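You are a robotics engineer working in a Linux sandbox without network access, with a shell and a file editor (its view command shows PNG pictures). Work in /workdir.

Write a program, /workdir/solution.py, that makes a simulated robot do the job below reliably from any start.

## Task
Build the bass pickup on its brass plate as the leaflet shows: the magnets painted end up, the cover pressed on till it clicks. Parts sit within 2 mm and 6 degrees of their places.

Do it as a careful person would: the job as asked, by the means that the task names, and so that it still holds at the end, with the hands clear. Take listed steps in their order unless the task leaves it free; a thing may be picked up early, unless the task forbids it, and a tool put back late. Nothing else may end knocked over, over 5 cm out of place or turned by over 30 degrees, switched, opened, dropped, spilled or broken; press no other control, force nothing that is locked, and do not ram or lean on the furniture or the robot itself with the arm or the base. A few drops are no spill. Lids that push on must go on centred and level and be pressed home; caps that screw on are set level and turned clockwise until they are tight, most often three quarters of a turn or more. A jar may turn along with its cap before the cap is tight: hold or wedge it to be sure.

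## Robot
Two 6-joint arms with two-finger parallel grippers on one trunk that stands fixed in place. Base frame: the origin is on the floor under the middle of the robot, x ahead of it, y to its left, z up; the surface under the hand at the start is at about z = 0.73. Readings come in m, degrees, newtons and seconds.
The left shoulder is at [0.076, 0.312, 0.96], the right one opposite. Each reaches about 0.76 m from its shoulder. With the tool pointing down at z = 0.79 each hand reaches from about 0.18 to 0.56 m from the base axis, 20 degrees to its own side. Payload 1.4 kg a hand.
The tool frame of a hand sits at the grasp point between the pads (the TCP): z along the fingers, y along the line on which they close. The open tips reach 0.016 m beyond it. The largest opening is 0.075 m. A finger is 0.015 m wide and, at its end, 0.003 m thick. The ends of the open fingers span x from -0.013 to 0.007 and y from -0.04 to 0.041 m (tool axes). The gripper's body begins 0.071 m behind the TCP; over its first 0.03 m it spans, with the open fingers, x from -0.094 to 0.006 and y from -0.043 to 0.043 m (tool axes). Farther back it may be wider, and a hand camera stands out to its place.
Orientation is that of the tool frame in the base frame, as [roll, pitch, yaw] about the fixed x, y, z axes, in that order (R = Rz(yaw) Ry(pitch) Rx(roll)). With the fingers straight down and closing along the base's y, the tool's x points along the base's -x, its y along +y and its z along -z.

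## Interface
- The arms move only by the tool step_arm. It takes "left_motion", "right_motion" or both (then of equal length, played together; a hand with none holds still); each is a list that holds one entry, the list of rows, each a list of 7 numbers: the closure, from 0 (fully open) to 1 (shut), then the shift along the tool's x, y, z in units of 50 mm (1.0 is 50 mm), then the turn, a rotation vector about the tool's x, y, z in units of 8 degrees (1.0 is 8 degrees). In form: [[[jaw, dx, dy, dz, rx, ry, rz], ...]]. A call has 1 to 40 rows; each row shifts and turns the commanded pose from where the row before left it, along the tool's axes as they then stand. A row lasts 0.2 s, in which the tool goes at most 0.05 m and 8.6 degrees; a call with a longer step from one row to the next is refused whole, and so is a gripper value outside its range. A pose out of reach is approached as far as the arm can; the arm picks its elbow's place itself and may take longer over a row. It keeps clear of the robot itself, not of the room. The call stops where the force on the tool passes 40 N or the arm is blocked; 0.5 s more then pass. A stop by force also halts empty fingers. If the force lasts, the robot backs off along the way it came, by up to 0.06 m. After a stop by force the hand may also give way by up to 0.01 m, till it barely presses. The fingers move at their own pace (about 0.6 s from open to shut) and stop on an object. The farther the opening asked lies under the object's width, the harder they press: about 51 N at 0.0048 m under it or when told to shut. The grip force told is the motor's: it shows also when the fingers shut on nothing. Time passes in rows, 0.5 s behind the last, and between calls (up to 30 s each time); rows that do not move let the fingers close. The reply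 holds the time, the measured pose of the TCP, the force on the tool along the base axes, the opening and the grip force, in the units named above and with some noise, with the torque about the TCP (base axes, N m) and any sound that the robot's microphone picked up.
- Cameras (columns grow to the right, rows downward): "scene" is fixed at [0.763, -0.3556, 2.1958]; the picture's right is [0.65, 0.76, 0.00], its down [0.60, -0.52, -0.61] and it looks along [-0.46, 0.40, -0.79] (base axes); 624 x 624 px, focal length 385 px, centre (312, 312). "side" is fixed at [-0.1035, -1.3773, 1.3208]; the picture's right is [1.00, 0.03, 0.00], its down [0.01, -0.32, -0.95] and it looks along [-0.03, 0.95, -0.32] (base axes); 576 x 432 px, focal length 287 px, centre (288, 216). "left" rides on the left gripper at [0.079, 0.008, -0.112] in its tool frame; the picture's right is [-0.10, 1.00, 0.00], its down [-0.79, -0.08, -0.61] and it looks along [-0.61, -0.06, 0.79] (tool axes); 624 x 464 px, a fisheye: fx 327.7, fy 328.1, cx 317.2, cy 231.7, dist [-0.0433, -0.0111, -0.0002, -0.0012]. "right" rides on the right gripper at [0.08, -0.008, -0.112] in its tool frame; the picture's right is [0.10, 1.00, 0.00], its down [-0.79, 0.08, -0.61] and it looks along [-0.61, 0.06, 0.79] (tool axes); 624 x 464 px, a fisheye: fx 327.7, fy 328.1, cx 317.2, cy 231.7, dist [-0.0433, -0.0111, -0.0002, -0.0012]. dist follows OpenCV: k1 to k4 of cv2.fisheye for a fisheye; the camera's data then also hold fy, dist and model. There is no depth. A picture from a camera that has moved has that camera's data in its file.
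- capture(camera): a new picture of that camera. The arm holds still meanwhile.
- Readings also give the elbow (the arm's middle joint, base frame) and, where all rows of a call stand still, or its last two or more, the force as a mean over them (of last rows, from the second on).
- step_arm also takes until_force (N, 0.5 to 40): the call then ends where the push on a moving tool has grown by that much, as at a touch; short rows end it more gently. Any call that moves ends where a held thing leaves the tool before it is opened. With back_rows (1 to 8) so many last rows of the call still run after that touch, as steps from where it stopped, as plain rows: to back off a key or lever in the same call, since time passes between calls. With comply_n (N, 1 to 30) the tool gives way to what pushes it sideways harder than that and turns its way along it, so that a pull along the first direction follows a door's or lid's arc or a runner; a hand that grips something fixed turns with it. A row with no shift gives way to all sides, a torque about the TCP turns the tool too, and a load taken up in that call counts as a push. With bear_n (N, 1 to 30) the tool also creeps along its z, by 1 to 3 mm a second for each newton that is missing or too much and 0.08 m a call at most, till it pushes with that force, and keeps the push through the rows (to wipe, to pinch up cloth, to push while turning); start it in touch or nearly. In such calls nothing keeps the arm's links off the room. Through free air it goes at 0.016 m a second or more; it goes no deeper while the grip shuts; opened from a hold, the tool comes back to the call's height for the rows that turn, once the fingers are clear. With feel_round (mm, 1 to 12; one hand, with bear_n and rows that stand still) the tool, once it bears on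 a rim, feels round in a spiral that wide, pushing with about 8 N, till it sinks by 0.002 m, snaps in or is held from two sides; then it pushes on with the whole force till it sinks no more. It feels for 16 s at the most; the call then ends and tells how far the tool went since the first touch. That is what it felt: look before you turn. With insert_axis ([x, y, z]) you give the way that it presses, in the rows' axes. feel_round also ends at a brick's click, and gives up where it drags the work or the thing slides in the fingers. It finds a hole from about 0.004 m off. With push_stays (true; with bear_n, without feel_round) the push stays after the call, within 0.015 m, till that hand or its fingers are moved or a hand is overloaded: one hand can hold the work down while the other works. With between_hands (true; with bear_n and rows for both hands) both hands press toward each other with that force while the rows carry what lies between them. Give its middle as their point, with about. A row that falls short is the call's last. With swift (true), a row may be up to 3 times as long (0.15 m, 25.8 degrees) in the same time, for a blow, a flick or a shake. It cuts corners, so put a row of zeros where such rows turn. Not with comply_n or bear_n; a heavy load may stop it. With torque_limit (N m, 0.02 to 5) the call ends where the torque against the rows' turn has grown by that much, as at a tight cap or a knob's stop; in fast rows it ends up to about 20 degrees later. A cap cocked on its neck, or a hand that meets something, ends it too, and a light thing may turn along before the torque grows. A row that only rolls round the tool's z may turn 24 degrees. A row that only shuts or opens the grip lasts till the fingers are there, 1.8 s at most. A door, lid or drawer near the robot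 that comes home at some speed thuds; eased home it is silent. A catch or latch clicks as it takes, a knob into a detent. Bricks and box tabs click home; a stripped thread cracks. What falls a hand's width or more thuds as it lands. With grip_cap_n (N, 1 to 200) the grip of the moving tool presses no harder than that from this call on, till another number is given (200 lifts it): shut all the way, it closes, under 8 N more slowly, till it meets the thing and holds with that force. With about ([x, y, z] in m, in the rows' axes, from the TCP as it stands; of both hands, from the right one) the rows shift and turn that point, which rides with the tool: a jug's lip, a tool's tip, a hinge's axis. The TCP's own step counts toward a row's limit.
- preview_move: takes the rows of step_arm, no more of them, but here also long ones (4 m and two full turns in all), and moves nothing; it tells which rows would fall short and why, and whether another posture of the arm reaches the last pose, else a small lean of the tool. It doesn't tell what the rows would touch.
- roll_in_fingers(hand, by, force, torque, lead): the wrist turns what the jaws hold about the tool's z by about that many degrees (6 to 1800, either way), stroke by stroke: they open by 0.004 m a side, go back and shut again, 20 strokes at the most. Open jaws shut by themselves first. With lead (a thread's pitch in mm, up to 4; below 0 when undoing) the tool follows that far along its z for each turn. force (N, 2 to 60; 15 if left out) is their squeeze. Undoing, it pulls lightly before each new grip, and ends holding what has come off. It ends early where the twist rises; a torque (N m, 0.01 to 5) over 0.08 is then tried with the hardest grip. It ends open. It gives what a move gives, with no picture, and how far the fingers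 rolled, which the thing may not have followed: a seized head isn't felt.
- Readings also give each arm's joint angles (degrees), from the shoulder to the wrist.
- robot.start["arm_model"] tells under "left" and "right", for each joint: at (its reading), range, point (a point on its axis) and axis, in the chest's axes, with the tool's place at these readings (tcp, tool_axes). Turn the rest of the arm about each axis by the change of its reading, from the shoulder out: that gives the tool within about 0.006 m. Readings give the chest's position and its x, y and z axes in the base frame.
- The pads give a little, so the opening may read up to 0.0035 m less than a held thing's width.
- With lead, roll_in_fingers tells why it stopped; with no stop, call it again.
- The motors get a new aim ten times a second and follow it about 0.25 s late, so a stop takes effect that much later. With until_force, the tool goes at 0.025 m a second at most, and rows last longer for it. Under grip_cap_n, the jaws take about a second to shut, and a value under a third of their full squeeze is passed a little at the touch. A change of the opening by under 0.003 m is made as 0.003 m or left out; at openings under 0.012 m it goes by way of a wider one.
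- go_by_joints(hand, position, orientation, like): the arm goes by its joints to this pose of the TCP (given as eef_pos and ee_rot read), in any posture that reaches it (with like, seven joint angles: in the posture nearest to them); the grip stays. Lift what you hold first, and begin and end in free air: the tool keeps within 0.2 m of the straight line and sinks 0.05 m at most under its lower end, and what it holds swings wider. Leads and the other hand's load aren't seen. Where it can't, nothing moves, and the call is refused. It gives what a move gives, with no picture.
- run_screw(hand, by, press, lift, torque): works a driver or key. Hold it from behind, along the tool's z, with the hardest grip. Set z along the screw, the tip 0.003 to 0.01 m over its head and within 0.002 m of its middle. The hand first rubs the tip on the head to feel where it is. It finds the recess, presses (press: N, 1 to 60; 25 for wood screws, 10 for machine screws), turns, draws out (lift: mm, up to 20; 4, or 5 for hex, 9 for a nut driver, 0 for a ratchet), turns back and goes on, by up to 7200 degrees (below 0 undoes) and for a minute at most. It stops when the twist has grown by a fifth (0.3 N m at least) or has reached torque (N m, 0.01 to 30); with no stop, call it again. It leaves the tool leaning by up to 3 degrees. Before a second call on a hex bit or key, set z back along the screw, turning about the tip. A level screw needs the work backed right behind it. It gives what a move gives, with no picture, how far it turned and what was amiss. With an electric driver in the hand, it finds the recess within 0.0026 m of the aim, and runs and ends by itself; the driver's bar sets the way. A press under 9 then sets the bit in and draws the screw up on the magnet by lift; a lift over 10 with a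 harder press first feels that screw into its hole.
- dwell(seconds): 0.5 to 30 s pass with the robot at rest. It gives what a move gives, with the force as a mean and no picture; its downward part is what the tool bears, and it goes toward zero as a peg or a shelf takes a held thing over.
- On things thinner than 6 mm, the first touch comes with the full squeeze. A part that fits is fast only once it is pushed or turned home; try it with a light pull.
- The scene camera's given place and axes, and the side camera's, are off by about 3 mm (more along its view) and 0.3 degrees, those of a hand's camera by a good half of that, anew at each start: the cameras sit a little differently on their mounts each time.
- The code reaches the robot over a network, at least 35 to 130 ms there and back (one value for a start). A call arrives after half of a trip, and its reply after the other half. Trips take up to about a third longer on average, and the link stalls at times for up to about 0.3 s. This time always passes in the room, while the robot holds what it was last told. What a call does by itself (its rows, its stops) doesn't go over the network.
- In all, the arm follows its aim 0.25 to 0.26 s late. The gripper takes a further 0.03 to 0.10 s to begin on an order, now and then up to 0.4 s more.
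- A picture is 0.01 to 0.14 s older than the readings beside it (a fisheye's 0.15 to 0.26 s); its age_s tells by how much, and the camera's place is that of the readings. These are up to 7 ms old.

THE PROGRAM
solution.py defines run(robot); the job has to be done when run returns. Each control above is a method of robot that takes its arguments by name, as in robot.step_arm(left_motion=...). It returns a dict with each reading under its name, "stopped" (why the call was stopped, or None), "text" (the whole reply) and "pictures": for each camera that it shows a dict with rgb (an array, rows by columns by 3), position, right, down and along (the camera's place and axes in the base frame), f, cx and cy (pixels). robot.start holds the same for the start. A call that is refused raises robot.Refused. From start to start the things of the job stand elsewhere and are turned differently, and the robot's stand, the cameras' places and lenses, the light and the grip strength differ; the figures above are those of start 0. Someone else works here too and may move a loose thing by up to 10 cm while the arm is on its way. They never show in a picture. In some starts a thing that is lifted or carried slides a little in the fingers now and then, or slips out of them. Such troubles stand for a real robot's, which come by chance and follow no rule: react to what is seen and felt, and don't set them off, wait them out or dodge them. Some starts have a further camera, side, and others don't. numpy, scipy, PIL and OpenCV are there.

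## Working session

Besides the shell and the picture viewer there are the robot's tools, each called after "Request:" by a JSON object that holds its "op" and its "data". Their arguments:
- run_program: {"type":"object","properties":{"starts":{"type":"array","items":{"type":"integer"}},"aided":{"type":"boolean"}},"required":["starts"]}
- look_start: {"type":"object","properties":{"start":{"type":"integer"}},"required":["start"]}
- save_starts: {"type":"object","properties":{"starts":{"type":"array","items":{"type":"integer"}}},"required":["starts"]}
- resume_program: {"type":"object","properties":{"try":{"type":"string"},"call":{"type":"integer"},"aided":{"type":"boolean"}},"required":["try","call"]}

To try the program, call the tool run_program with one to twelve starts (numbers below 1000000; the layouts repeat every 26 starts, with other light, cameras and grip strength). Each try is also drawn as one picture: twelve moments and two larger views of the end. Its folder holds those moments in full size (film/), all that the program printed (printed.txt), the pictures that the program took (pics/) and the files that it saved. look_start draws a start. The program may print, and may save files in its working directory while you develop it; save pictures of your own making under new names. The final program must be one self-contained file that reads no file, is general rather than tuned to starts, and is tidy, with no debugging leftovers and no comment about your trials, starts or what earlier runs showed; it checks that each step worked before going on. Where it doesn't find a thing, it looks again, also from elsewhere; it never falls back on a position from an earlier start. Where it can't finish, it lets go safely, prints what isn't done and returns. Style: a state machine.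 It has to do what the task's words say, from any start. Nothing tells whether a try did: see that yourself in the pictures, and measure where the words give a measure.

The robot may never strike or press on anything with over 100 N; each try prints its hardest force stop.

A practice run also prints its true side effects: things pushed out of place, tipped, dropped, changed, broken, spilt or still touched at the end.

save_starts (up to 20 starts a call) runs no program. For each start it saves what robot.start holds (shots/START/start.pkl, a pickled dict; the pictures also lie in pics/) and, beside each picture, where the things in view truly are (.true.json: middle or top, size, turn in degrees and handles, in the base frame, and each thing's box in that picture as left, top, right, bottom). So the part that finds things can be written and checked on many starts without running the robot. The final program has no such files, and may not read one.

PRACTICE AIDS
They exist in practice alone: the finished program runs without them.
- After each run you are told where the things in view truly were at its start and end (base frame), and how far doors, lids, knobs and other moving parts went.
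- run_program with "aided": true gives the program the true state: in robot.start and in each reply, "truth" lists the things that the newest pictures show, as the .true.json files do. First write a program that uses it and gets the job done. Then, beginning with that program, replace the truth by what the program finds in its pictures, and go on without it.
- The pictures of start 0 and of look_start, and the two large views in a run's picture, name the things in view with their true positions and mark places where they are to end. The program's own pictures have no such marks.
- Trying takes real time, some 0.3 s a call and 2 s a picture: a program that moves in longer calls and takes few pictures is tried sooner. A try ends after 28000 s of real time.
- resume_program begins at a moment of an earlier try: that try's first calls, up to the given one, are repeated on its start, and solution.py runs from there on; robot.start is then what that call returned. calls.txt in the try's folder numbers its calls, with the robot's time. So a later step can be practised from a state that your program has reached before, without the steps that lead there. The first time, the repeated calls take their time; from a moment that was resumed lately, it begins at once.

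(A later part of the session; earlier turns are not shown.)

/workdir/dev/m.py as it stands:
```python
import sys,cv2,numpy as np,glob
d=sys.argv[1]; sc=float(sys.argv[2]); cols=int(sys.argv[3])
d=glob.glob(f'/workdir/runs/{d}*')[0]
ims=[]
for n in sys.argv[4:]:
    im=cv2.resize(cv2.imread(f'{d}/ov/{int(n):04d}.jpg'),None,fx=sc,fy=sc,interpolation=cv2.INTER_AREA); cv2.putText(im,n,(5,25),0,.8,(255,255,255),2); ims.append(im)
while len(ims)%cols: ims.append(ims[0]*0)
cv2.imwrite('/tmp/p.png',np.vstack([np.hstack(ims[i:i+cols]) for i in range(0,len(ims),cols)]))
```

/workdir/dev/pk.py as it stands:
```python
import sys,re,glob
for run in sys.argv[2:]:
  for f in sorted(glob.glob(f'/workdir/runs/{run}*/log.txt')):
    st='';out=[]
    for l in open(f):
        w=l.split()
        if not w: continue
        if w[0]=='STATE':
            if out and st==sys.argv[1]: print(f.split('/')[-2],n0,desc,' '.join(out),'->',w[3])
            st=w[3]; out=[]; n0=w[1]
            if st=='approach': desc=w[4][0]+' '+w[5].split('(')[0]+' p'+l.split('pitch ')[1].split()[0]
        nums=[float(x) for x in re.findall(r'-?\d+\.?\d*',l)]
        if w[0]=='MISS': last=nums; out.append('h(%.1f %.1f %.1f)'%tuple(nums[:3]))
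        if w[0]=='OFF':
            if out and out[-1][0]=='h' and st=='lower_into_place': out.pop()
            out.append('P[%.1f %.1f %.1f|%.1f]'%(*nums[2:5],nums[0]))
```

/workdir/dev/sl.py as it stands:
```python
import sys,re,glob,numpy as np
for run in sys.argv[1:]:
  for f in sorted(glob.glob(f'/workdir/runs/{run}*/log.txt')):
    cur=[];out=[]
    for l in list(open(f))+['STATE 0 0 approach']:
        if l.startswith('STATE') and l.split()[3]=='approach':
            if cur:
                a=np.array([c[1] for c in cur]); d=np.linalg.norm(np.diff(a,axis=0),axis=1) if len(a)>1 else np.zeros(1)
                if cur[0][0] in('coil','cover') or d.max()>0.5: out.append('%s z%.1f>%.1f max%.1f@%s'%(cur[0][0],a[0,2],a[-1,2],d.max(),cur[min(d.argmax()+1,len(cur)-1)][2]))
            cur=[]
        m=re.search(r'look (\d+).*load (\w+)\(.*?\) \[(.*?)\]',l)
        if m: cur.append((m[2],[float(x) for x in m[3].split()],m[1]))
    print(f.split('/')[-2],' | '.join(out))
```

```bash
cd /workdir && cat src/b_vision.py src/c_search.py
```

```text
# Edge models. A row is: point (3), direction (3), colour weights (3), drop, weight.
# The thing lies left of the direction, and is higher than its surroundings in the
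# weighted colour (all weights zero: any contrast). Where a side face shows, the
# outline lies lower by the drop.
GREY = np.array([0.4, 0.45, 0.15])
REDNESS = np.array([1.0, 0.0, 0.0])
PALENESS = np.array([0.0, 0.3, 0.7])
WOODINESS = np.array([1.3, -1.3, 0.0])
WALNUT = np.array([0.0, -1.2, 0.9])
PAINTS = {"red": np.array([0.8, -1.3, 0.0]), "blue": np.array([-1.0, 0.0, 1.1])}
ANY = np.zeros(3)


def line(a, b, colour, count, drop=0.0, weight=1.0):
    a, b = np.asarray(a, float), np.asarray(b, float)
    points = a + np.outer((np.arange(count) + 0.5) / count, b - a)
    return np.hstack([points, np.tile(np.r_[(b - a) / norm(b - a), colour, drop, weight], (count, 1))])


def rectangle(xs, ys, z, colour, counts, margin=1.5, drop=0.0, weight=1.0, without=None):
    (x0, x1), (y0, y1), m = sorted(xs), sorted(ys), margin
    sides = {"-y": ((x0 + m, y0), (x1 - m, y0)), "+x": ((x1, y0 + m), (x1, y1 - m)),
             "+y": ((x1 - m, y1), (x0 + m, y1)), "-x": ((x0, y1 - m), (x0, y0 + m))}
    return np.vstack([line((*a, z), (*b, z), colour, counts[name[1] == "x"], drop, weight)
                      for name, (a, b) in sides.items() if name != without])


def circle(x, y, z, radius, colour, count, drop=0.0, weight=1.0):
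    angles = (np.arange(count) + 0.5) * 2 * np.pi / count
    c, s, zero = np.cos(angles), np.sin(angles), np.zeros(count)
    return np.hstack([np.c_[x + radius * c, y + radius * s, z + zero, -s, c, zero],
                      np.tile(np.r_[colour, drop, weight], (count, 1))])


def centred(half):
    return (-half[0], half[0]), (-half[1], half[1])


BOARD_OUTLINE = rectangle(*centred(BOARD_HALF), -4.0, WOODINESS, (24, 50), 4)
BOARD_EDGES = np.vstack(
    [rectangle(*centred(BOARD_HALF), -0.9, REDNESS, (30, 70), 4, weight=0.6),
     rectangle((-90.1, -76.05), (-65.05, 65.05), 0.0, PALENESS, (4, 30)),
     rectangle(RACK_X, RACK_Y, RACK_TOP, WALNUT, (20, 30), 3, drop=RACK_TOP, weight=0.7)]
    + [rectangle((26 * s, 33.4 * s), (-32.65, 32.65), 1.9, -REDNESS, (3, 24), drop=1.9, without=side)
       for s, side in ((1, "-x"), (-1, "+x"))]
    + [rectangle((-15.25, 15.25), (55 * s, 62.45 * s), 1.9, -REDNESS, (14, 3), drop=1.9, without=side)
       for s, side in ((1, "-y"), (-1, "+y"))])

# A part's frame has its origin in the middle of its top face and y along its length.
PART_EDGES = {
    "plate": np.vstack([rectangle(*centred(PLATE_HALF), 0, REDNESS, (14, 30), 10)]
                       + [circle(0, y, 0, 1.4, -REDNESS, 10) for y in (-50.5, 50.5)]),
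    "coil": np.vstack([rectangle(*centred((10.5, 43.0)), 0, PALENESS, (6, 24), 5, drop=0.6, weight=0.5)]
                      + [circle(0, y, 0, 5.0, -GREY, 18) for y in HOLE_YS]
                      + [circle(0, y, 0, 1.7, -GREY, 10) for y in (-PIN_Y, PIN_Y)]),
    "cover": np.vstack([rectangle(*centred((24.5, 45.65)), 0, -GREY, (16, 30), 5, drop=16.0)]
                       + [circle(x, y, 0, 5.3, ANY, 14, weight=0.8) for x in (-ROW_X, ROW_X) for y in HOLE_YS]),
    **{colour: circle(0, 0, 0, MAGNET_RADIUS, paint, 28, drop=PAINT_LENGTH) for colour, paint in PAINTS.items()}}


def finger_edges(opening):
    chain = np.vstack([FINGER_FRONT[::-1], FINGER_END[:1], FINGER_BACK])
    one, other = both_fingers(chain, opening)
    counts = (12, 10, 10, 2, 4, 8, 8, 8)
    return np.vstack([line(one[i], one[i + 1], -GREY, n) for i, n in enumerate(counts)]
                     + [line(other[i + 1], other[i], -GREY, n) for i, n in enumerate(counts)])


class Fit:
    """A model's pose, how many of its edge points show, and how many of them the picture bears out."""

    def __init__(self, pose, shown, met):
        self.pose, self.shown, self.met = pose, shown, met
        self.share = met / max(shown, 1)


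class View:
    """A picture from a hand camera. pose is the camera's pose in the frame that the models are given in."""

    def __init__(self, picture, pose):
        self.rgb = cv2.GaussianBlur(picture["rgb"].astype(np.float32), (0, 0), 0.7)
        self.focal = np.array([picture["f"], picture["fy"]])
        self.centre = np.array([picture["cx"], picture["cy"]]) - 0.5
        self.distortion = picture["dist"]
        self.pose = pose
        self.located = self.misses_board = False
        height, width = self.rgb.shape[:2]
        self.blind = np.ones((height, width), np.uint8)
        cv2.circle(self.blind, (width // 2, height // 2), int(self.focal[0]), 0, -1)
        cv2.rectangle(self.blind, (0, 0), (width - 1, height - 1), 1, 7)

    def pixels(self, points):
        local = (points - self.pose[:3, 3]) @ self.pose[:3, :3]
        off_axis = np.hypot(local[..., 0], local[..., 1]) + 1e-9
        angle = np.minimum(np.arctan2(off_axis, local[..., 2]), 1.4)
        k, a2 = self.distortion, angle * angle
        bent = angle * (1 + a2 * (k[0] + a2 * (k[1] + a2 * (k[2] + a2 * k[3]))))
        return local[..., :2] * (bent / off_axis)[..., None] * self.focal + self.centre

    def cover_up(self, mask, points, margin):
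        """Marks in the mask what the hull of these points hides."""
        between = np.vstack([points + t * (points[:, None] - points) for t in (0.25, 0.5, 1.0)]).reshape(-1, 3)
        hull = cv2.convexHull(np.round(self.pixels(between)).astype(np.int32))
        cv2.fillConvexPoly(mask, hull, 1)
        cv2.polylines(mask, [hull], True, 1, 2 * margin)

    def hide_gripper(self, tool, opening):
        tip = np.vstack([FINGER_FRONT[:3], FINGER_END, FINGER_BACK[:3]])
        root = np.vstack([FINGER_FRONT[2:], FINGER_BACK[2:], FINGER_ROOT])
        body = box_corners((-94, 3), (-48, 48), (-70, -112))
        for points in (*both_fingers(tip, opening), *both_fingers(root, opening), body):
            self.cover_up(self.blind, place(tool, points), 2)

    @staticmethod
    def is_clear(mask, pixels):
        columns = np.clip(np.round(pixels[..., 0]).astype(int), 0, mask.shape[1] - 1)
        rows = np.clip(np.round(pixels[..., 1]).astype(int), 0, mask.shape[0] - 1)
        return mask[rows, columns] == 0

    def colours(self, pixels):
        pixels = pixels.astype(np.float32)
        return cv2.remap(self.rgb, pixels[..., 0], pixels[..., 1], cv2.INTER_CUBIC)

    def plan(self, xs, ys, z, mask=None):
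        """The picture laid on a level plane: colours and visibility, indexed by x and then y."""
        grid = np.stack(np.meshgrid(xs, ys, [z], indexing="ij"), -1)[:, :, 0]
        pixels = self.pixels(grid)
        return np.maximum(self.colours(pixels), 1), self.is_clear(self.blind if mask is None else mask, pixels)

    def find_edges(self, pose, edges, reach, mask):
        """Seeks each edge point across its edge, up to reach pixels away."""
        eye = place(inv(pose), self.pose[:3, 3])
        local = edges[:, :3].copy()
        facing = (eye[0] - local[:, 0]) * edges[:, 4] - (eye[1] - local[:, 1]) * edges[:, 3] > 0
        local[:, 2] -= facing * edges[:, 9]
        points = place(pose, local)
        pixels = self.pixels(points)
        along = self.pixels(points + 0.1 * edges[:, 3:6] @ pose[:3, :3].T) - pixels
        normals = np.c_[-along[:, 1], along[:, 0]] / (norm(along, axis=1)[:, None] + 1e-9)
        step = 0.5 if reach < 9 else 1.0
        offsets = np.arange(-reach - 3 * step, reach + 3.1 * step, step)
        profile = self.colours(pixels[:, None] + offsets[:, None] * normals[:, None])
        change = profile[:, :-2] - profile[:, 2:]
        slope = np.where(edges[:, 6:9].any(1)[:, None], np.einsum("nsc,nc->ns", change, edges[:, 6:9]),
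                         np.abs(change @ GREY))
        offsets = offsets[1:-1]
        peak = (slope[:, 1:-1] >= slope[:, :-2]) & (slope[:, 1:-1] > slope[:, 2:])
        merit = np.where(peak, slope[:, 1:-1], 0) * np.exp(-0.5 * (offsets[1:-1] / reach) ** 2)
        rows, best = np.arange(len(edges)), merit.argmax(1) + 1
        before, top, after = slope[rows, best - 1], slope[rows, best], slope[rows, best + 1]
        offset = offsets[best] + step / 2 * np.clip((before - after) / np.minimum(before - 2 * top + after, -1e-6), -1, 1)
        found = pixels + normals * offset[:, None]
        shown = self.is_clear(mask, pixels)
        usable = shown & self.is_clear(mask, found) & (merit.max(1) > 2.0)
        return local, found, normals, usable * np.clip(top / 10, 0, 1) * edges[:, 10], shown

    def fit(self, pose, edges, reaches, spread, mask=None, pivot=None):
        """Moves a model onto the picture's edges.

        spread tells how far the given pose may be off: along and about the axes of the
        frame pivot (by default the model's own). The fit also allows for bright areas
        spreading into dark ones by a fraction of a pixel.
        """
        mask = self.blind if mask is None else mask
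        pivot = pose if pivot is None else pivot
        within = inv(pivot) @ pose
        stiffness = np.diag(1 / np.r_[spread, 0.25] ** 2)
        bright = np.sign(edges[:, 6:9].sum(1)) * (np.abs(edges[:, 6:9].sum(1)) > 0.7)
        change = np.zeros(7)
        for reach in reaches:
            local, found, normals, weights, shown = self.find_edges(pose, edges, reach, mask)
            for scale in (reach / 2, reach / 4, reach / 6, reach / 6):
                points = place(pose, local)
                pixels = self.pixels(points)
                misses = ((pixels - found) * normals).sum(1) + bright * change[6]
                slopes = np.stack([((self.pixels(points + 0.01 * axis) - pixels) * normals).sum(1)
                                   for axis in np.eye(3)], 1) / 0.01
                arms = points - place(pivot, change[:3])
                jacobian = np.c_[slopes @ pivot[:3, :3], np.radians(np.cross(arms, slopes)) @ pivot[:3, :3], bright]
                trust = weights ** 2 / (1 + (misses / max(scale, 0.4)) ** 2) ** 2 / max(reach / 4, 0.5) ** 2
                change -= np.linalg.solve((jacobian.T * trust) @ jacobian + stiffness,
                                          (jacobian.T * trust) @ misses + stiffness @ change)
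                pose = pivot @ frame(change[:3], from_rotvec(change[3:6])) @ within
        return Fit(pose, int(shown.sum()), int(((weights > 0) & (np.abs(misses) < 0.7)).sum()))


CLOSE_VIEW = 230.0


def find_board(view):
    """Seeks the wooden board on the green table, in a view whose pose is given in the base frame."""
    step = 5.0
    xs, ys = np.arange(200, 850, step), np.arange(-600, 600, step)
    colours, seen = view.plan(xs, ys, BOARD_TOP_IN_BASE)
    wood = (colours[..., 0] - colours[..., 1]) / (colours[..., 0] + colours[..., 1])
    wood = (np.clip(wood - 0.04, -0.07, 0.07) * seen).astype(np.float32)
    offsets = np.stack(np.meshgrid(*[np.arange(-270, 271, step)] * 2, indexing="ij"), -1)
    guesses = []
    for yaw in range(-24, 25, 6):
        outside = (np.abs(offsets @ turn(Z, yaw)[:2, :2]) - BOARD_HALF).max(-1)
        match = cv2.filter2D(wood, -1, np.select([outside < 0, outside < 35], [1, -1.5]).astype(np.float32),
                             borderType=cv2.BORDER_CONSTANT)
        i, j = np.unravel_index(match.argmax(), match.shape)
        guesses.append((match[i, j], xs[i], ys[j], yaw))
    _, x, y, yaw = max(guesses)
    for shift in ((0, 0), (0, 25), (0, -25), (20, 0), (-20, 0)):
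        pose = flat(x + shift[0], y + shift[1], BOARD_TOP_IN_BASE, yaw)
        pose = view.fit(pose, BOARD_OUTLINE, (40, 30, 20, 12, 8), (20, 20, 20, 6, 6, 6), pivot=view.pose).pose
        fit = view.fit(pose, BOARD_EDGES, (6, 4, 3, 2), (10, 10, 10, 3, 3, 3))
        if fit.share > 0.75 and fit.met > 200:
            return fit
    return None


def likely_places(view, kind, mask):
    """Where the picture, seen from above, has a coil's dark holes or a cover's dark body."""
    step = 2.0
    xs, ys = np.arange(-260, 240, step), np.arange(-380, 380, step)
    colours, seen = view.plan(xs, ys, 10.0, mask)
    seen = seen.astype(np.float32)
    light = colours @ GREY
    light = ((light / np.median(light[seen > 0]) / 2 if kind == "coil" else np.log(light)) * seen).astype(np.float32)
    offsets = np.stack(np.meshgrid(*[np.arange(-64, 65, step)] * 2, indexing="ij"), -1)
    best, best_yaw = np.zeros(seen.shape), np.zeros(seen.shape)
    for yaw in range(-90, 90, 6):
        local = offsets @ turn(Z, yaw)[:2, :2]
        outside = (np.abs(local) - np.array(SIZES[kind][:2]) / 2).max(-1)
        if kind == "coil":
            from_hole = np.min([norm(local - (0, y), axis=-1) for y in HOLE_YS], 0)
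            bright, dark = (outside < -1) & (from_hole > 6), from_hole < 4
        else:
            bright, dark = (outside > 4) & (outside < 14), outside < 0
        contrast = 0
        for sign, area in ((1, bright), (-1, dark)):
            kernel = (area / area.sum()).astype(np.float32)
            share = cv2.filter2D(seen, -1, kernel, borderType=cv2.BORDER_CONSTANT)
            mean = cv2.filter2D(light, -1, kernel, borderType=cv2.BORDER_CONSTANT) / np.maximum(share, 0.1)
            contrast = contrast + np.where(share > 0.6, sign * mean, -9)
        best_yaw[contrast > best] = yaw
        best = np.maximum(best, contrast)
    peaks = np.argwhere((best > 0.15) & (best == cv2.dilate(best, np.ones((21, 21)))))
    return [flat(xs[i], ys[j], 10.0, best_yaw[i, j]) for i, j in sorted(peaks, key=lambda p: -best[tuple(p)])[:4]]


def fit_roughly_known(view, kind, guess, mask):
    """Fits a coil or cover that may lie on the board or the table, or lean on an edge or on another thing."""
    eye, edges, half = view.pose[:3, 3], PART_EDGES[kind], SIZES[kind][2] / 2
    seen_at = half if kind == "cover" else 2 * half
    height = seen_at + TABLE * np.clip((np.abs(guess[:2, 3]) - BOARD_HALF).max() / 25, 0, 1)
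    distance, fits = norm(guess[:3, 3] - eye), []
    wide, rise = float(np.clip(2000 / distance, 5, 14)), 2.0 if distance < CLOSE_VIEW + 30 else 0.25
    for lift, lean in itertools.product((0, 8) if rise > 1 else (0,), (0, 25, -25) if kind == "coil" else (0, 12, -12)):
        point = eye + (guess[:3, 3] - eye) * (eye[2] - height - lift) / (eye[2] - guess[2, 3])
        pose = frame(point, turn(Z, yaw_of(guess)) @ turn(Y, lean)) @ frame((0, 0, 2 * half - seen_at))
        if kind == "cover":
            pose = view.fit(pose, edges[edges[:, 9] > 0], (wide, wide, 4), (8, 8, 0.3, 0.5, 0.5, 8), mask).pose
        pose = view.fit(pose, edges, (wide, 4), (5, 5, 0.04 * wide, 2, 2, 5), mask).pose
        fits.append(view.fit(pose, edges, (3, 2, 2), (3, 3, rise, 3, 3, 3), mask))
    return max(fits, key=lambda fit: fit.met - 0.1 * tilt_of(fit.pose) - 0.3 * fit.pose[2, 3])


def painted(colours):
    """Which of these colours are those of the magnets' paints."""
    red, green, blue = np.moveaxis(colours, -1, 0)
    return {"red": (red > 60) & (red > 1.85 * green) & (blue > 0.45 * green),
            "blue": (blue > 30) & (blue > green) & (blue > 0.92 * red)}


def leaflet_foot(view, mask):
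    """The x of the leaflet's lower edge, or None where it doesn't show."""
    xs = np.arange(BOARD_HALF[0] + 15, 380, 2.0)
    colours, seen = view.plan(xs, np.arange(-160, 160, 4.0), TABLE, mask)
    paper = cv2.erode((seen & (colours[..., 0] > colours[..., 1])).astype(np.uint8), np.ones((31, 11)))
    feet = xs[paper.argmax(0)[paper.any(0)]] - 30
    return np.percentile(feet, 15) if len(feet) > 12 else None
```

```bash
cd /workdir && python3 dev/pk.py slip_in 019 | head -80; python3 dev/sl.py 019 | head -30; grep -H "recover\|TRUTH" runs/019_start*/log.txt | cut -c1-260 | head -40; cat dev/hooks.py
```

```text
019_start0 coil z12.6>12.1 max0.4@40 | coil z16.6>16.2 max0.6@132 | cover z11.7>11.2 max0.5@213
019_start1 coil z12.7>12.3 max0.4@78
019_start11 coil z12.9>12.3 max0.4@70 | coil z14.8>15.3 max0.2@219 | cover z10.7>10.4 max0.3@272
019_start3 coil z10.5>12.6 max1.9@34 | coil z27.2>33.8 max3.3@159 | coil z12.9>13.4 max0.4@225 | cover z10.3>10.2 max0.2@306
019_start6 coil z13.2>13.5 max0.4@73 | coil z16.9>16.9 max0.6@172 | cover z11.2>11.2 max0.7@225
019_start9 coil z11.7>11.6 max0.1@53 | coil z12.8>14.3 max1.6@150 | cover z12.3>12.1 max0.4@263
runs/019_start0/log.txt:  TRUTH moved black pickup cover [ 542. -277.  744.] [ 542. -279.  743.]
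runs/019_start1/log.txt:STATE 122 t192 recover !! 1 no way to take the coil part
runs/019_start1/log.txt:STATE 126 t213 recover !! 2 no way to take the coil part
runs/019_start1/log.txt:STATE 130 t233 recover !! 3 no way to take the coil part
runs/019_start1/log.txt:STATE 134 t253 recover !! 4 no way to take the coil part
runs/019_start1/log.txt:STATE 138 t271 recover !! 5 no way to take the coil part
runs/019_start1/log.txt:STATE 142 t290 recover !! 6 no way to take the coil part
runs/019_start1/log.txt:STATE 146 t308 recover !! 7 no way to take the coil part
runs/019_start1/log.txt:STATE 150 t326 recover !! 8 no way to take the coil part
runs/019_start11/log.txt:  TRUTH moved black pickup cover [ 482. -197.  747.] [ 484. -198.  747.]
runs/019_start3/log.txt:STATE 141 t193 recover !! 1 the board isn't where it was
runs/019_start3/log.txt:  TRUTH moved black pickup cover [ 417. -268.  747.] [ 418. -270.  747.]
runs/019_start9/log.txt:STATE 29 t43 recover !! 1 stopped in row 3 (right hand): the held thing left the tool; the commanded pose is now the measured one


# ---- dev hooks
import pickle as _pk, time as _time, os as _os, traceback as _tb
np.set_printoptions(precision=2, suppress=True, linewidth=200)
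SEEN = {}; _F = open('log.txt', 'w'); _os.makedirs('ov', exist_ok=True); _os.makedirs('ck', exist_ok=True)
def say(*a): print(*a, file=_F, flush=True)
class Counted:
    def __init__(s, r): s.r = r; s.n = 0; s.start = r.start; s.Refused = r.Refused; s.truth = r.start.get('truth'); s.t = 0
    def __getattr__(s, k):
        if k.startswith('__'): raise AttributeError(k)
        def f(**kw):
            s.n += 1; r = getattr(s.r, k)(**kw); s.truth = r.get('truth', s.truth); s.t = r.get('time', s.t)
            odd = [l for l in r['text'].split('\n') if l and not l.startswith(('time', 'left_', 'right_', 'chest', 'truth', 'left joints', 'right joints', 'stops so far')) and 'allow a turn' not in l and k != 'capture']
            if odd or r.get('stopped'): say('   TEXT', s.n, r.get('stopped'), odd)
            return r
        return f
def nm(p): return p.kind + '(%.1f %.1f %.1f y%.1f t%.1f)' % (*p.pose[:3, 3], yaw_of(p.pose), tilt_of(p.pose))
_fit = View.fit
def _fit2(self, pose, edges, *a, **k):
    f = _fit(self, pose, edges, *a, **k)
    self.__dict__.setdefault('fits', []).append((next((n for n, e in PART_EDGES.items() if e is edges), 'board' if edges is BOARD_EDGES else 'held' if len(edges) < 20 else '?'), f))
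    return f
View.fit = _fit2
_picture = Arm.picture
def _pic(self):
    self.last_picture = _picture(self); return self.last_picture
Arm.picture = _pic
def overlay(bench, view, rgb, name):
    im = cv2.resize(rgb[..., ::-1], None, fx=2, fy=2, interpolation=cv2.INTER_CUBIC)
    for pose, e, c in [(np.eye(4), BOARD_EDGES, (255, 255, 0))] + [(p.pose, PART_EDGES[p.kind], (0, 255, 0)) for p in [bench.plate] + bench.parts]:
        px = view.pixels(place(pose, e[:, :3]))
        for q in px[view.is_clear(view.blind, px)]: cv2.circle(im, tuple(int(v) for v in np.round((q * 2 + .5) * 4)), 3, c, -1, cv2.LINE_AA, 2)
    cv2.imwrite(name, im[::-1, ::-1], [1, 88])
_look = Bench.look
def _look2(self, arm):
    before = arm.pose; n0 = list(self.parts)
    pre = _pk.dumps((self, {k: v for k, v in arm.__dict__.items() if k not in ('robot', 'last_picture')}))
    v = _look(self, arm); n = arm.robot.n
    _pk.dump((pre, arm.last_picture, arm.reading, arm.joints, arm.opening), open('ck/look%04d.pkl' % n, 'wb'))
    last = {}
    for k, f in v.fits: last.setdefault(k, []).append('%d/%d' % (f.met, f.shown))
    say(' look', n, arm.side[0], 'ok' if v.located else 'LOST', 'corr', difference(arm.pose, before), 'op %.1f' % arm.opening, ' '.join(k + ':' + ','.join(x if len(x) < 4 else x[:1] + ['..%d..' % len(x)] + x[-1:]) for k, x in last.items() if k != '?'),
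        ('load ' + nm(arm.load) + ' ' + str(arm.load_in_hand[:3, 3]) ) if arm.load else '', ['GONE ' + nm(p) for p in n0 if p not in self.parts] or '')
    if getattr(arm, 'wanted', None) is not None:
        g = frame(GRIP_POINT); say('  MISS', difference(arm.pose @ g, arm.wanted @ g), 'lead', difference(arm.aim, arm.reading)[:3]); arm.wanted = None
    for t in (arm.robot.truth or []) if hasattr(arm.robot, 'truth') else []:
        if 'cover' in t['name'] or 'board' in t['name'] and 'kit' in t['name']:
            c = np.array(t['centre']) * 1000; o = SEEN.get(t['name'])
            if o is not None and norm(c - o) > 1.9 and not (arm.load and arm.load.kind == 'cover'): say('  TRUTH moved', t['name'], o, c)
            if o is None or norm(c - o) > 1.9: SEEN[t['name']] = c
    overlay(self, v, arm.last_picture['rgb'], 'ov/%04d.jpg' % n)
    return v
Bench.look = _look2
_desc = Arm.descend
def _desc2(self, pose, *a, **k):
    self.wanted = pose; _desc(self, pose, *a, **k)
Arm.descend = _desc2
_take = Arm.take_readings
_M = open('moves.pkl', 'wb')
def _take2(self, reply):
    _take(self, reply)
    if hasattr(self, 'aim'): _pk.dump(('move', self.side, self.robot.n, reply['time'], self.aim, self.reading, self.joints, self.force, self.opening, None), _M); _M.flush()
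Arm.take_readings = _take2
_saw = Arm.saw_itself_at
def _saw2(self, pose, doubt):
    _pk.dump(('saw', self.side, self.robot.n, self.robot.t, pose, self.reading, self.joints, self.world, doubt, self.load and self.load.kind), _M); _saw(self, pose, doubt)
Arm.saw_itself_at = _saw2
_offset = Bench.offset
def _offset2(self, part, goal):
    r = _offset(self, part, goal)
    if part in self.parts: say('  OFF', part.kind, np.array(r), (part.pose - self.pose_of(goal))[:3, 3], 't%.1f' % tilt_of(part.pose))
    return r
Bench.offset = _offset2
_aim = Arm.aim_at
def _aim2(self, *aims, pace):
    self.wanted = None; _aim(self, *aims, pace=pace)
    if abs(self.force[2]) > 7: say('  FORCE', self.robot.n, self.force, difference(self.aim, self.reading))
Arm.aim_at = _aim2
_bp = between_pads
def between_pads(in_hand, hold):
    r = _bp(in_hand, hold); say('  DEPTH %.1f of %.1f' % (depth_of(inv(r)), depth_of(hold))); return r
def describe(m):
    return '%s %s pitch %.0f open %.0f spin %.0f way %s %s' % (m.arm.side, nm(m.part), m.pitch, m.opening, m.spin, m.way, '' if isinstance(m.goal, Seat) else 'STAGE')
def drive(robot, stop=lambda job, state: False, resume=None, cap=1000):
    robot = Counted(robot)
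    if resume:
        job, name, robot.n, seats = _pk.load(open(resume, 'rb')); SEATS[:] = seats
        job.robot = robot
        for a in job.arms: a.robot = robot
        state = getattr(job, name)
    else:
        job = Job(robot); state = job.get_ready
    try:
        while state and not stop(job, state) and robot.t < cap:
            job.robot = None; job.trouble = str(job.trouble)
            for a in job.arms: a.robot = None; a.last_picture = None
            _pk.dump((job, state.__name__, robot.n, SEATS), open('ck/%04d_%s.pkl' % (robot.n, state.__name__), 'wb'))
            job.robot = robot
            for a in job.arms: a.robot = robot
            say('STATE', robot.n, 't%.0f' % robot.t, state.__name__, describe(job.move) if state.__name__ == 'approach' else ('!! %s %s' % (job.setbacks, job.trouble)) if state.__name__ in ('recover', 'finish') else '')
            if state.__name__ in ('choose', 'finish'): say('  parts', *[nm(p) + ('*' if p.seat else '') for p in [job.bench.plate] + job.bench.parts if p.kind not in MAGNETS], 'leaflet', job.bench.leaflet, 'magnets', sum(p.kind in MAGNETS for p in job.bench.parts))
            state = job.step(state)
    except Exception:
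        say(_tb.format_exc()); print(_tb.format_exc()[-400:])
    return job
import sys as _sys, types as _ty
_m = _ty.ModuleType('lib'); _m.__dict__.update(globals()); _sys.modules['lib'] = _m
for _c in (Job, Arm, Bench, Part, Seat, Move, Planner, Kinematics, ReadingError): _c.__module__ = 'lib'
```

```bash
cd /workdir && for s in 0 11 6 3 9; do echo "== $s"; grep -E "OFF cover|COVER in|STATE.*approach|STATE.*(finish|recover)" runs/019_start$s/log.txt | cut -c1-150; done
```

```text
== 0
STATE 13 t19 approach right coil(-92.3 136.2 14.0 y-10.7 t2.1) pitch 36 open 35 spin 0 way None 
STATE 92 t122 approach right coil(-87.6 -229.1 7.5 y14.1 t7.7) pitch 28 open 35 spin -180 way None 
STATE 100 t135 approach right coil(-179.8 -211.7 6.9 y8.5 t0.9) pitch 28 open 35 spin 0 way None 
STATE 178 t247 approach right cover(-9.5 -230.5 13.3 y86.7 t11.5) pitch 28 open 63 spin -180 way [0.5 0.5 0. ] 
  OFF cover [1.   2.07] [ 0.88 -0.45  1.84] t0.3
COVER in 1
  OFF cover [1.43 2.34] [ 0.62 -0.93  2.08] t0.4
COVER in 2
  OFF cover [1.03 1.93] [ 0.86 -0.33  1.89] t0.1
COVER in 3
  OFF cover [1.4  2.64] [ 0.84 -1.1   2.2 ] t0.5
COVER in 4
  OFF cover [1.09 2.1 ] [ 0.84 -0.65  1.91] t0.2
COVER in 5
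== 11
STATE 13 t19 approach right coil(37.6 -166.3 14.0 y-20.4 t2.0) pitch 42 open 35 spin 0 way None 
STATE 94 t130 approach left coil(-103.1 131.4 11.5 y-17.9 t7.1) pitch -16 open 35 spin 0 way None 
STATE 223 t340 approach right cover(-68.0 -197.3 16.1 y14.9 t0.2) pitch -24 open 63 spin -180 way [0.5 0.5 0. ] 
  OFF cover [0.63 2.75] [ 0.13 -0.55  1.97] t0.9
COVER in 1
  OFF cover [0.42 2.24] [ 0.18 -0.37  1.77] t0.5
COVER in 2
  OFF cover [0.43 2.46] [0.35 0.17 1.92] t0.6
COVER in 3
  OFF cover [0.33 2.2 ] [0.04 0.19 1.89] t0.4
COVER in 4
  OFF cover [0.58 2.31] [-0.38 -0.26  1.81] t0.6
COVER in 5
== 6
STATE 13 t19 approach left coil(9.5 -135.3 14.0 y-4.9 t2.4) pitch 42 open 35 spin 0 way None 
STATE 99 t129 approach left coil(78.0 -5.0 12.7 y48.3 t0.4) pitch 42 open 35 spin 0 way None 
STATE 194 t239 approach left cover(-109.1 -225.6 9.8 y17.7 t10.6) pitch 42 open 63 spin 0 way [0.5 0.5 0. ] 
STATE 198 t246 approach left cover(-106.9 -219.3 11.4 y15.4 t11.2) pitch 42 open 63 spin 0 way [0.5 0.5 0. ] 
  OFF cover [1.09 1.91] [0.75 0.45 1.66] t0.3
COVER in 1
  OFF cover [1.03 1.78] [0.86 0.22 1.65] t0.2
COVER in 2
  OFF cover [1.17 1.89] [1.1  0.11 1.6 ] t0.3
COVER in 3
  OFF cover [1.08 1.86] [0.66 0.73 1.72] t0.2
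COVER in 4
  OFF cover [1.49 1.85] [1.11 0.66 1.61] t0.3
COVER in 5
== 3
STATE 13 t19 approach right coil(16.9 -192.0 14.0 y-5.4 t3.5) pitch -24 open 35 spin 0 way None 
STATE 88 t115 approach left coil(106.1 66.1 11.8 y48.0 t11.4) pitch 42 open 35 spin 0 way None 
STATE 141 t193 recover !! 1 the board isn't where it was
STATE 167 t234 approach right coil(-2.6 -129.5 14.0 y44.9 t0.3) pitch 0 open 35 spin -180 way None 
STATE 247 t346 approach right cover(-83.2 -168.0 16.2 y-62.1 t0.3) pitch -24 open 63 spin -180 way [0.5 0.5 0. ] 
  OFF cover [0.58 1.75] [ 0.31 -0.39  1.67] t0.1
COVER in 1
  OFF cover [0.45 1.67] [0.19 0.02 1.5 ] t0.2
COVER in 2
  OFF cover [0.9 1.5] [0.64 0.47 1.41] t0.1
COVER in 3
  OFF cover [0.72 2.52] [0.42 0.42 1.66] t1.0
COVER in 4
  OFF cover [0.87 1.92] [0.49 0.55 1.52] t0.5
COVER in 5
== 9
STATE 13 t19 approach right coil(9.9 -135.2 14.0 y-4.7 t2.4) pitch -24 open 35 spin 0 way None 
STATE 29 t43 recover !! 1 stopped in row 3 (right hand): the held thing left the tool; the commanded pose is now the measured one
STATE 33 t47 approach right coil(86.0 -185.0 13.9 y29.5 t0.1) pitch -24 open 35 spin -180 way None 
STATE 109 t159 approach right coil(4.5 -134.9 13.7 y-4.8 t0.2) pitch 0 open 35 spin 0 way None 
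STATE 208 t295 approach right cover(-52.0 -135.3 16.4 y3.1 t0.3) pitch -24 open 63 spin 0 way [0.5 0.5 0. ] 
  OFF cover [0.64 2.16] [-0.16 -0.47  1.79] t0.4
COVER in 1
  OFF cover [0.5  2.12] [ 0.13 -0.42  1.77] t0.4
COVER in 2
  OFF cover [0.37 2.19] [-0.25 -0.2   1.98] t0.5
COVER in 3
  OFF cover [0.33 2.44] [0.24 0.16 2.01] t0.5
COVER in 4
  OFF cover [0.51 2.07] [ 0.09 -0.49  1.79] t0.6
COVER in 5
```

```bash
cd /workdir && sed -n 1,200p runs/019_start9/log.txt | cut -c1-230 | sed -n 8,50p; echo; grep -n -B8 -A25 "STATE 141" runs/019_start3/log.txt | cut -c1-230
```

```text
  MISS [ 0.27  4.08  2.06  0.23 -0.04 -0.11] lead [-2.29 -0.55 -3.44]
STATE 21 t32 surround 
 look 24 r ok corr [ 0.72 -0.84  0.45 -0.06  0.15 -0.09] op 35.1 board:114/114,114/114 cover:141/171,..14..,68/170 coil:141/152,125/125  
  MISS [-0.23 -0.45  0.31 -0.33 -0.04 -0.  ] lead [-1.75 -0.35 -3.85]
STATE 24 t36 grasp 
 look 27 r ok corr [ 0.51 -0.55  0.06  0.11 -0.02 -0.09] op 21.0 board:112/112,112/112 cover:157/187,..14..,70/186 coil:116/123,152/152  
  DEPTH 8.4 of 8.5
STATE 28 t41 carry 
   TEXT 29 stopped in row 3 (right hand): the held thing left the tool; the commanded pose is now the measured one ['stopped in row 3 (right hand): the held thing left the tool; the commanded pose is now the measured one']
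STATE 29 t43 recover !! 1 stopped in row 3 (right hand): the held thing left the tool; the commanded pose is now the measured one
STATE 29 t43 choose 
  parts plate(0.1 0.0 2.6 y-0.2 t0.0) cover(-51.8 -135.1 16.2 y3.0 t0.5) coil(86.0 -185.0 13.9 y29.5 t0.1) leaflet 168.9 magnets 8
STATE 29 t43 survey 
 look 33 r ok corr [-2.98  1.46  1.29 -0.12 -0.08 -0.11] op 75.0 board:61/112,113/113,115/115  
STATE 33 t47 choose 
  parts plate(0.1 0.0 2.6 y-0.2 t0.0) cover(-51.8 -135.1 16.2 y3.0 t0.5) coil(86.0 -185.0 13.9 y29.5 t0.1) coil(4.5 -134.9 13.7 y-4.8 t0.2) leaflet 168.9 magnets 8
STATE 33 t47 approach right coil(86.0 -185.0 13.9 y29.5 t0.1) pitch -24 open 35 spin -180 way None 
 look 37 r ok corr [-1.85  1.43  0.15  0.07  0.12 -0.05] op 35.1 board:34/36,37/38 coil:152/152  
 look 40 r ok corr [ 0.12  1.43 -0.04  0.06  0.02  0.21] op 35.1 board:33/36,33/36 coil:152/152  
  MISS [ 0.28  3.97  3.77  0.12 -0.12  0.32] lead [-1.28 -1.68 -3.34]
STATE 40 t64 surround 
 look 43 r ok corr [ 0.5  -0.42 -0.37 -0.02 -0.07 -0.01] op 35.1 board:33/35,33/35 coil:152/152  
  MISS [ 0.6   0.56 -1.1  -0.07  0.08 -0.19] lead [-1.53 -2.59 -2.64]
STATE 43 t68 grasp 
 look 46 r ok corr [-0.11  0.26  0.12  0.01  0.02  0.08] op 21.0 board:33/33,33/33 coil:114/123  
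  DEPTH 7.9 of 8.5
STATE 47 t73 carry 
 look 50 r ok corr [ 0.15  0.8   0.99 -0.05 -0.09 -0.02] op 21.0 board:32/32,35/36 coil:96/123,97/123 load coil(84.7 -185.3 50.9 y29.5 t0.9) [-0.34  0.04 11.67] 
 look 53 r ok corr [ 1.15 -2.35 -3.53 -0.22  0.31  0.01] op 21.0 board:250/250,250/250 coil:90/123,91/123 plate:45/49 load coil(11.2 -0.7 45.7 y-179.6 t0.8) [-0.29  0.01 11.55] 
STATE 53 t84 set_on_pins 
 look 56 r ok corr [ 0.48 -0.38  0.07  0.01 -0.01 -0.05] op 21.0 board:243/250,242/250 coil:116/124 plate:47/50 load coil(11.9 -0.5 26.1 y179.6 t0.1) [-0.33 -0.   11.6 ] 
  MISS [ 0.6  -0.32  1.17  0.11  0.1  -0.35] lead [ 1.23 -0.83 -0.81]
 look 59 r ok corr [-0.09  0.4  -0.13 -0.02  0.07  0.03] op 21.0 board:244/251,244/251 coil:119/123 plate:57/64 load coil(10.8 -0.4 20.0 y179.8 t0.2) [-0.29  0.02 11.53] 
  MISS [ 0.41  0.15 -0.07  0.06 -0.08 -0.23] lead [ 0.82 -0.58 -1.05]
  OFF coil [0.53 3.48] [-0.25 -0.42  3.41] t0.2
TRIAL r -24 first peck off [-0.83 -0.53] peck [-0.25 -0.42  3.41] [] end [-0.25 -0.42  3.41] IN
 look 62 r ok corr [ 0.19 -0.56  0.35  0.05 -0.05 -0.11] op 21.0 board:246/249,246/249 coil:120/123 plate:47/50 load coil(13.0 0.2 25.6 y179.8 t0.4) [-0.31  0.02 11.56] 
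  MISS [ 1.94  0.18  0.63  0.13 -0.36 -0.06] lead [-0.37 -1.19 -1.13]
 look 65 r ok corr [-0.08  0.29 -0.14 -0.02  0.04  0.13] op 21.0 board:246/249,246/249 coil:122/124 plate:52/55 load coil(11.7 1.4 22.3 y179.7 t0.2) [-0.3   0.   11.56] 
  MISS [ 0.18  1.33  2.31  0.19 -0.13  0.01] lead [ 0.26 -2.04 -3.6 ]
  OFF coil [1.67 5.81] [0.8  1.46 5.71] t0.2
 look 69 r ok corr [ 0.22 -0.7  -0.5  -0.01 -0.04 -0.09] op 21.0 board:251/251,251/251 coil:121/124 plate:63/70 load coil(11.0 -0.8 17.2 y179.5 t0.2) [-0.26 -0.01 11.48] 
  OFF coil [0.56 0.71] [-0.27 -0.49  0.56] t0.2

101-  MISS [-0.15  0.7  -1.37  0.13  0.27  0.19] lead [ 2.06 -2.4   0.92]
102-  OFF coil [0.54 2.13] [0.29 0.29 1.98] t0.3
103-TRIAL l 42 second peck off [ 0.39 -0.41] peck [0.29 0.29 1.98] [] end [0.29 0.29 1.98] IN
104- look 136 l ok corr [-0.25  0.4  -0.2  -0.03 -0.01  0.01] op 20.5 board:224/257,221/255 coil:51/118,89/119,113/149 load coil(-15.5 2.4 23.1 y1.2 t6.3) [-7.79  0.21 31.5 ] 
105-  MISS [-0.08  1.11 -1.14  0.1   0.26  0.2 ] lead [ 1.65 -2.05  0.56]
106- look 139 l LOST corr [-0.   -0.01  0.1  -0.    0.   -0.  ] op 20.5 board:60/95,..318..,38/80 coil:91/118,92/118 load coil(-14.0 -1.0 22.0 y-0.3 t0.4) [-7.77  0.21 31.51] 
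107-  MISS [-1.29 -2.4   1.87 -0.45 -0.03 -0.35] lead [ 3.03  0.77 -2.11]
108- look 141 l LOST corr [ 0.    0.01  0.    0.   -0.    0.  ] op 20.5 board:62/97,..318..,37/77 coil:91/118,92/118 load coil(-13.9 -1.0 22.0 y-0.3 t0.4) [-7.77  0.21 31.51] 
109:STATE 141 t193 recover !! 1 the board isn't where it was
110-STATE 143 t198 choose 
111-  parts plate(-0.3 0.5 2.6 y0.1 t0.0) cover(-82.8 -168.1 16.8 y-62.0 t0.5) coil(11.0 1.0 16.6 y0.1 t0.0)* coil(-13.9 -1.0 22.0 y-0.3 t0.4) leaflet 183.9 magnets 8
112-STATE 143 t198 find_kit 
113-STATE 152 t214 choose 
114-  parts plate(-0.3 0.5 2.6 y0.1 t0.0) coil(11.0 1.0 16.6 y0.1 t0.0)* coil(-13.9 -1.0 22.0 y-0.3 t0.4) cover(-82.7 -168.2 15.9 y-62.3 t1.4) leaflet 181.9 magnets 8
115-STATE 152 t214 place_anew 
116- look 154 l ok corr [-0.04 -0.04  0.19  0.03  0.02  0.01] op 20.5 board:387/402,390/402 coil:93/118,94/118 cover:173/204 load coil(-57.2 208.8 173.5 y88.9 t44.8) [-7.76  0.21 31.52] 
117-STATE 154 t216 carry 
118- look 156 l ok corr [ 0.01  0.1  -0.14 -0.02 -0.02 -0.02] op 20.5 board:388/402,390/402 coil:93/118,93/118 cover:176/204 load coil(-57.2 208.9 173.4 y88.9 t44.8) [-7.76  0.21 31.52] 
119- look 159 l ok corr [-14.47   2.72  -5.89   0.1    0.77  -0.19] op 20.4 board:11/91,..83..,97/106 coil:47/117,95/119,87/109 plate:42/43 cover:166/204,..14..,67/204 load coil(-16.5 -125.3 32.8 y44.7 t3.7) [-5.31  0.29 33.78] 
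120-STATE 159 t222 set_down 
121- look 162 l ok corr [-0.05 -1.78 -0.09  0.15 -0.22  0.38] op 20.4 board:104/109,104/110 coil:96/119,96/119,33/105 plate:37/42 cover:113/204,..14..,59/204 load coil(-0.1 -131.6 20.1 y45.4 t0.7) [-5.33  0.3  33.76] 
122-  MISS [-0.18 -1.71  0.17  0.47 -0.24  0.4 ] lead [ 1.85 -2.57  2.67]
123-STATE 163 t230 release 
124- look 167 l ok corr [-0.86  1.35 -0.39 -0.08  0.29 -0.28] op 27.4 board:89/96,90/96 plate:38/40 coil:84/103,..15..,31/152 cover:109/204,..14..,67/204  
125-STATE 167 t234 choose 
126-  parts plate(0.4 0.9 2.6 y-0.6 t0.0) coil(12.6 1.2 16.6 y-0.5 t0.0)* coil(-2.6 -129.5 14.0 y44.9 t0.3) cover(-61.4 -209.6 13.7 y-62.9 t5.3) leaflet 181.9 magnets 8
127-STATE 167 t234 approach right coil(-2.6 -129.5 14.0 y44.9 t0.3) pitch 0 open 35 spin -180 way None 
128- look 173 r ok corr [-5.31 -1.14  1.6   0.84 -0.46 -0.25] op 35.0 board:148/155,132/142 plate:60/60 coil:152/152,152/152 cover:24/204,..14..,20/204  ['GONE cover(-61.4 -209.6 13.7 y-62.9 t5.3)']
129- look 176 r ok corr [-0.35  1.56  0.08  0.04  0.03  0.14] op 35.0 board:121/131,122/131 plate:41/41 coil:143/146,144/152  
130-  MISS [-0.15  3.74  2.88  0.35 -0.03  0.1 ] lead [ 0.7   1.33 -2.94]
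131-STATE 176 t249 surround 
132- look 179 r ok corr [-0.02 -0.13 -0.45 -0.06  0.05  0.06] op 35.0 board:113/124,114/124 plate:39/39 coil:123/124,138/152  
133-  MISS [ 0.86  0.04  0.81 -0.27 -0.07  0.29] lead [-0.18  1.23 -4.28]
134-STATE 179 t253 grasp 
```

```bash
cd /workdir && grep -l "STATE" runs/*/log.txt | wc -l; for f in runs/0{1[0-9]}_start*/log.txt; do n=$(grep -c "STATE.* carry" $f); m=$(grep -c "left the tool;.*\[\|slipped out" $f); echo "$(dirname $f | xargs basename) carries $n slips $m"; done | awk '{printf "%s:%s/%s  ", $1,$5,$3} END {print ""}'; grep -H "left the tool\|slipped out" runs/*/log.txt | grep STATE | cut -c1-170
```

```text
35
0{1[0-9]}_start*:/slips  
runs/018_start4/log.txt:STATE 69 t95 recover !! 1 stopped in row 23 (left hand): the held thing left the tool; the commanded pose is now the measured one
runs/018_start9/log.txt:STATE 70 t100 recover !! 1 the coil part slipped out
runs/018_start9/log.txt:STATE 71 t101 recover !! 2 stopped in row 1 (right hand): the held thing left the tool; the commanded pose is now the measured one
runs/019_start9/log.txt:STATE 29 t43 recover !! 1 stopped in row 3 (right hand): the held thing left the tool; the commanded pose is now the measured one
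grep: runs/0{1[0-9]}_start*/log.txt: No such file or directory
```

```bash
cd /workdir && python3 dev/m.py 019_start3 0.6 2 133 136 139 154
```

```text
(no output)
```

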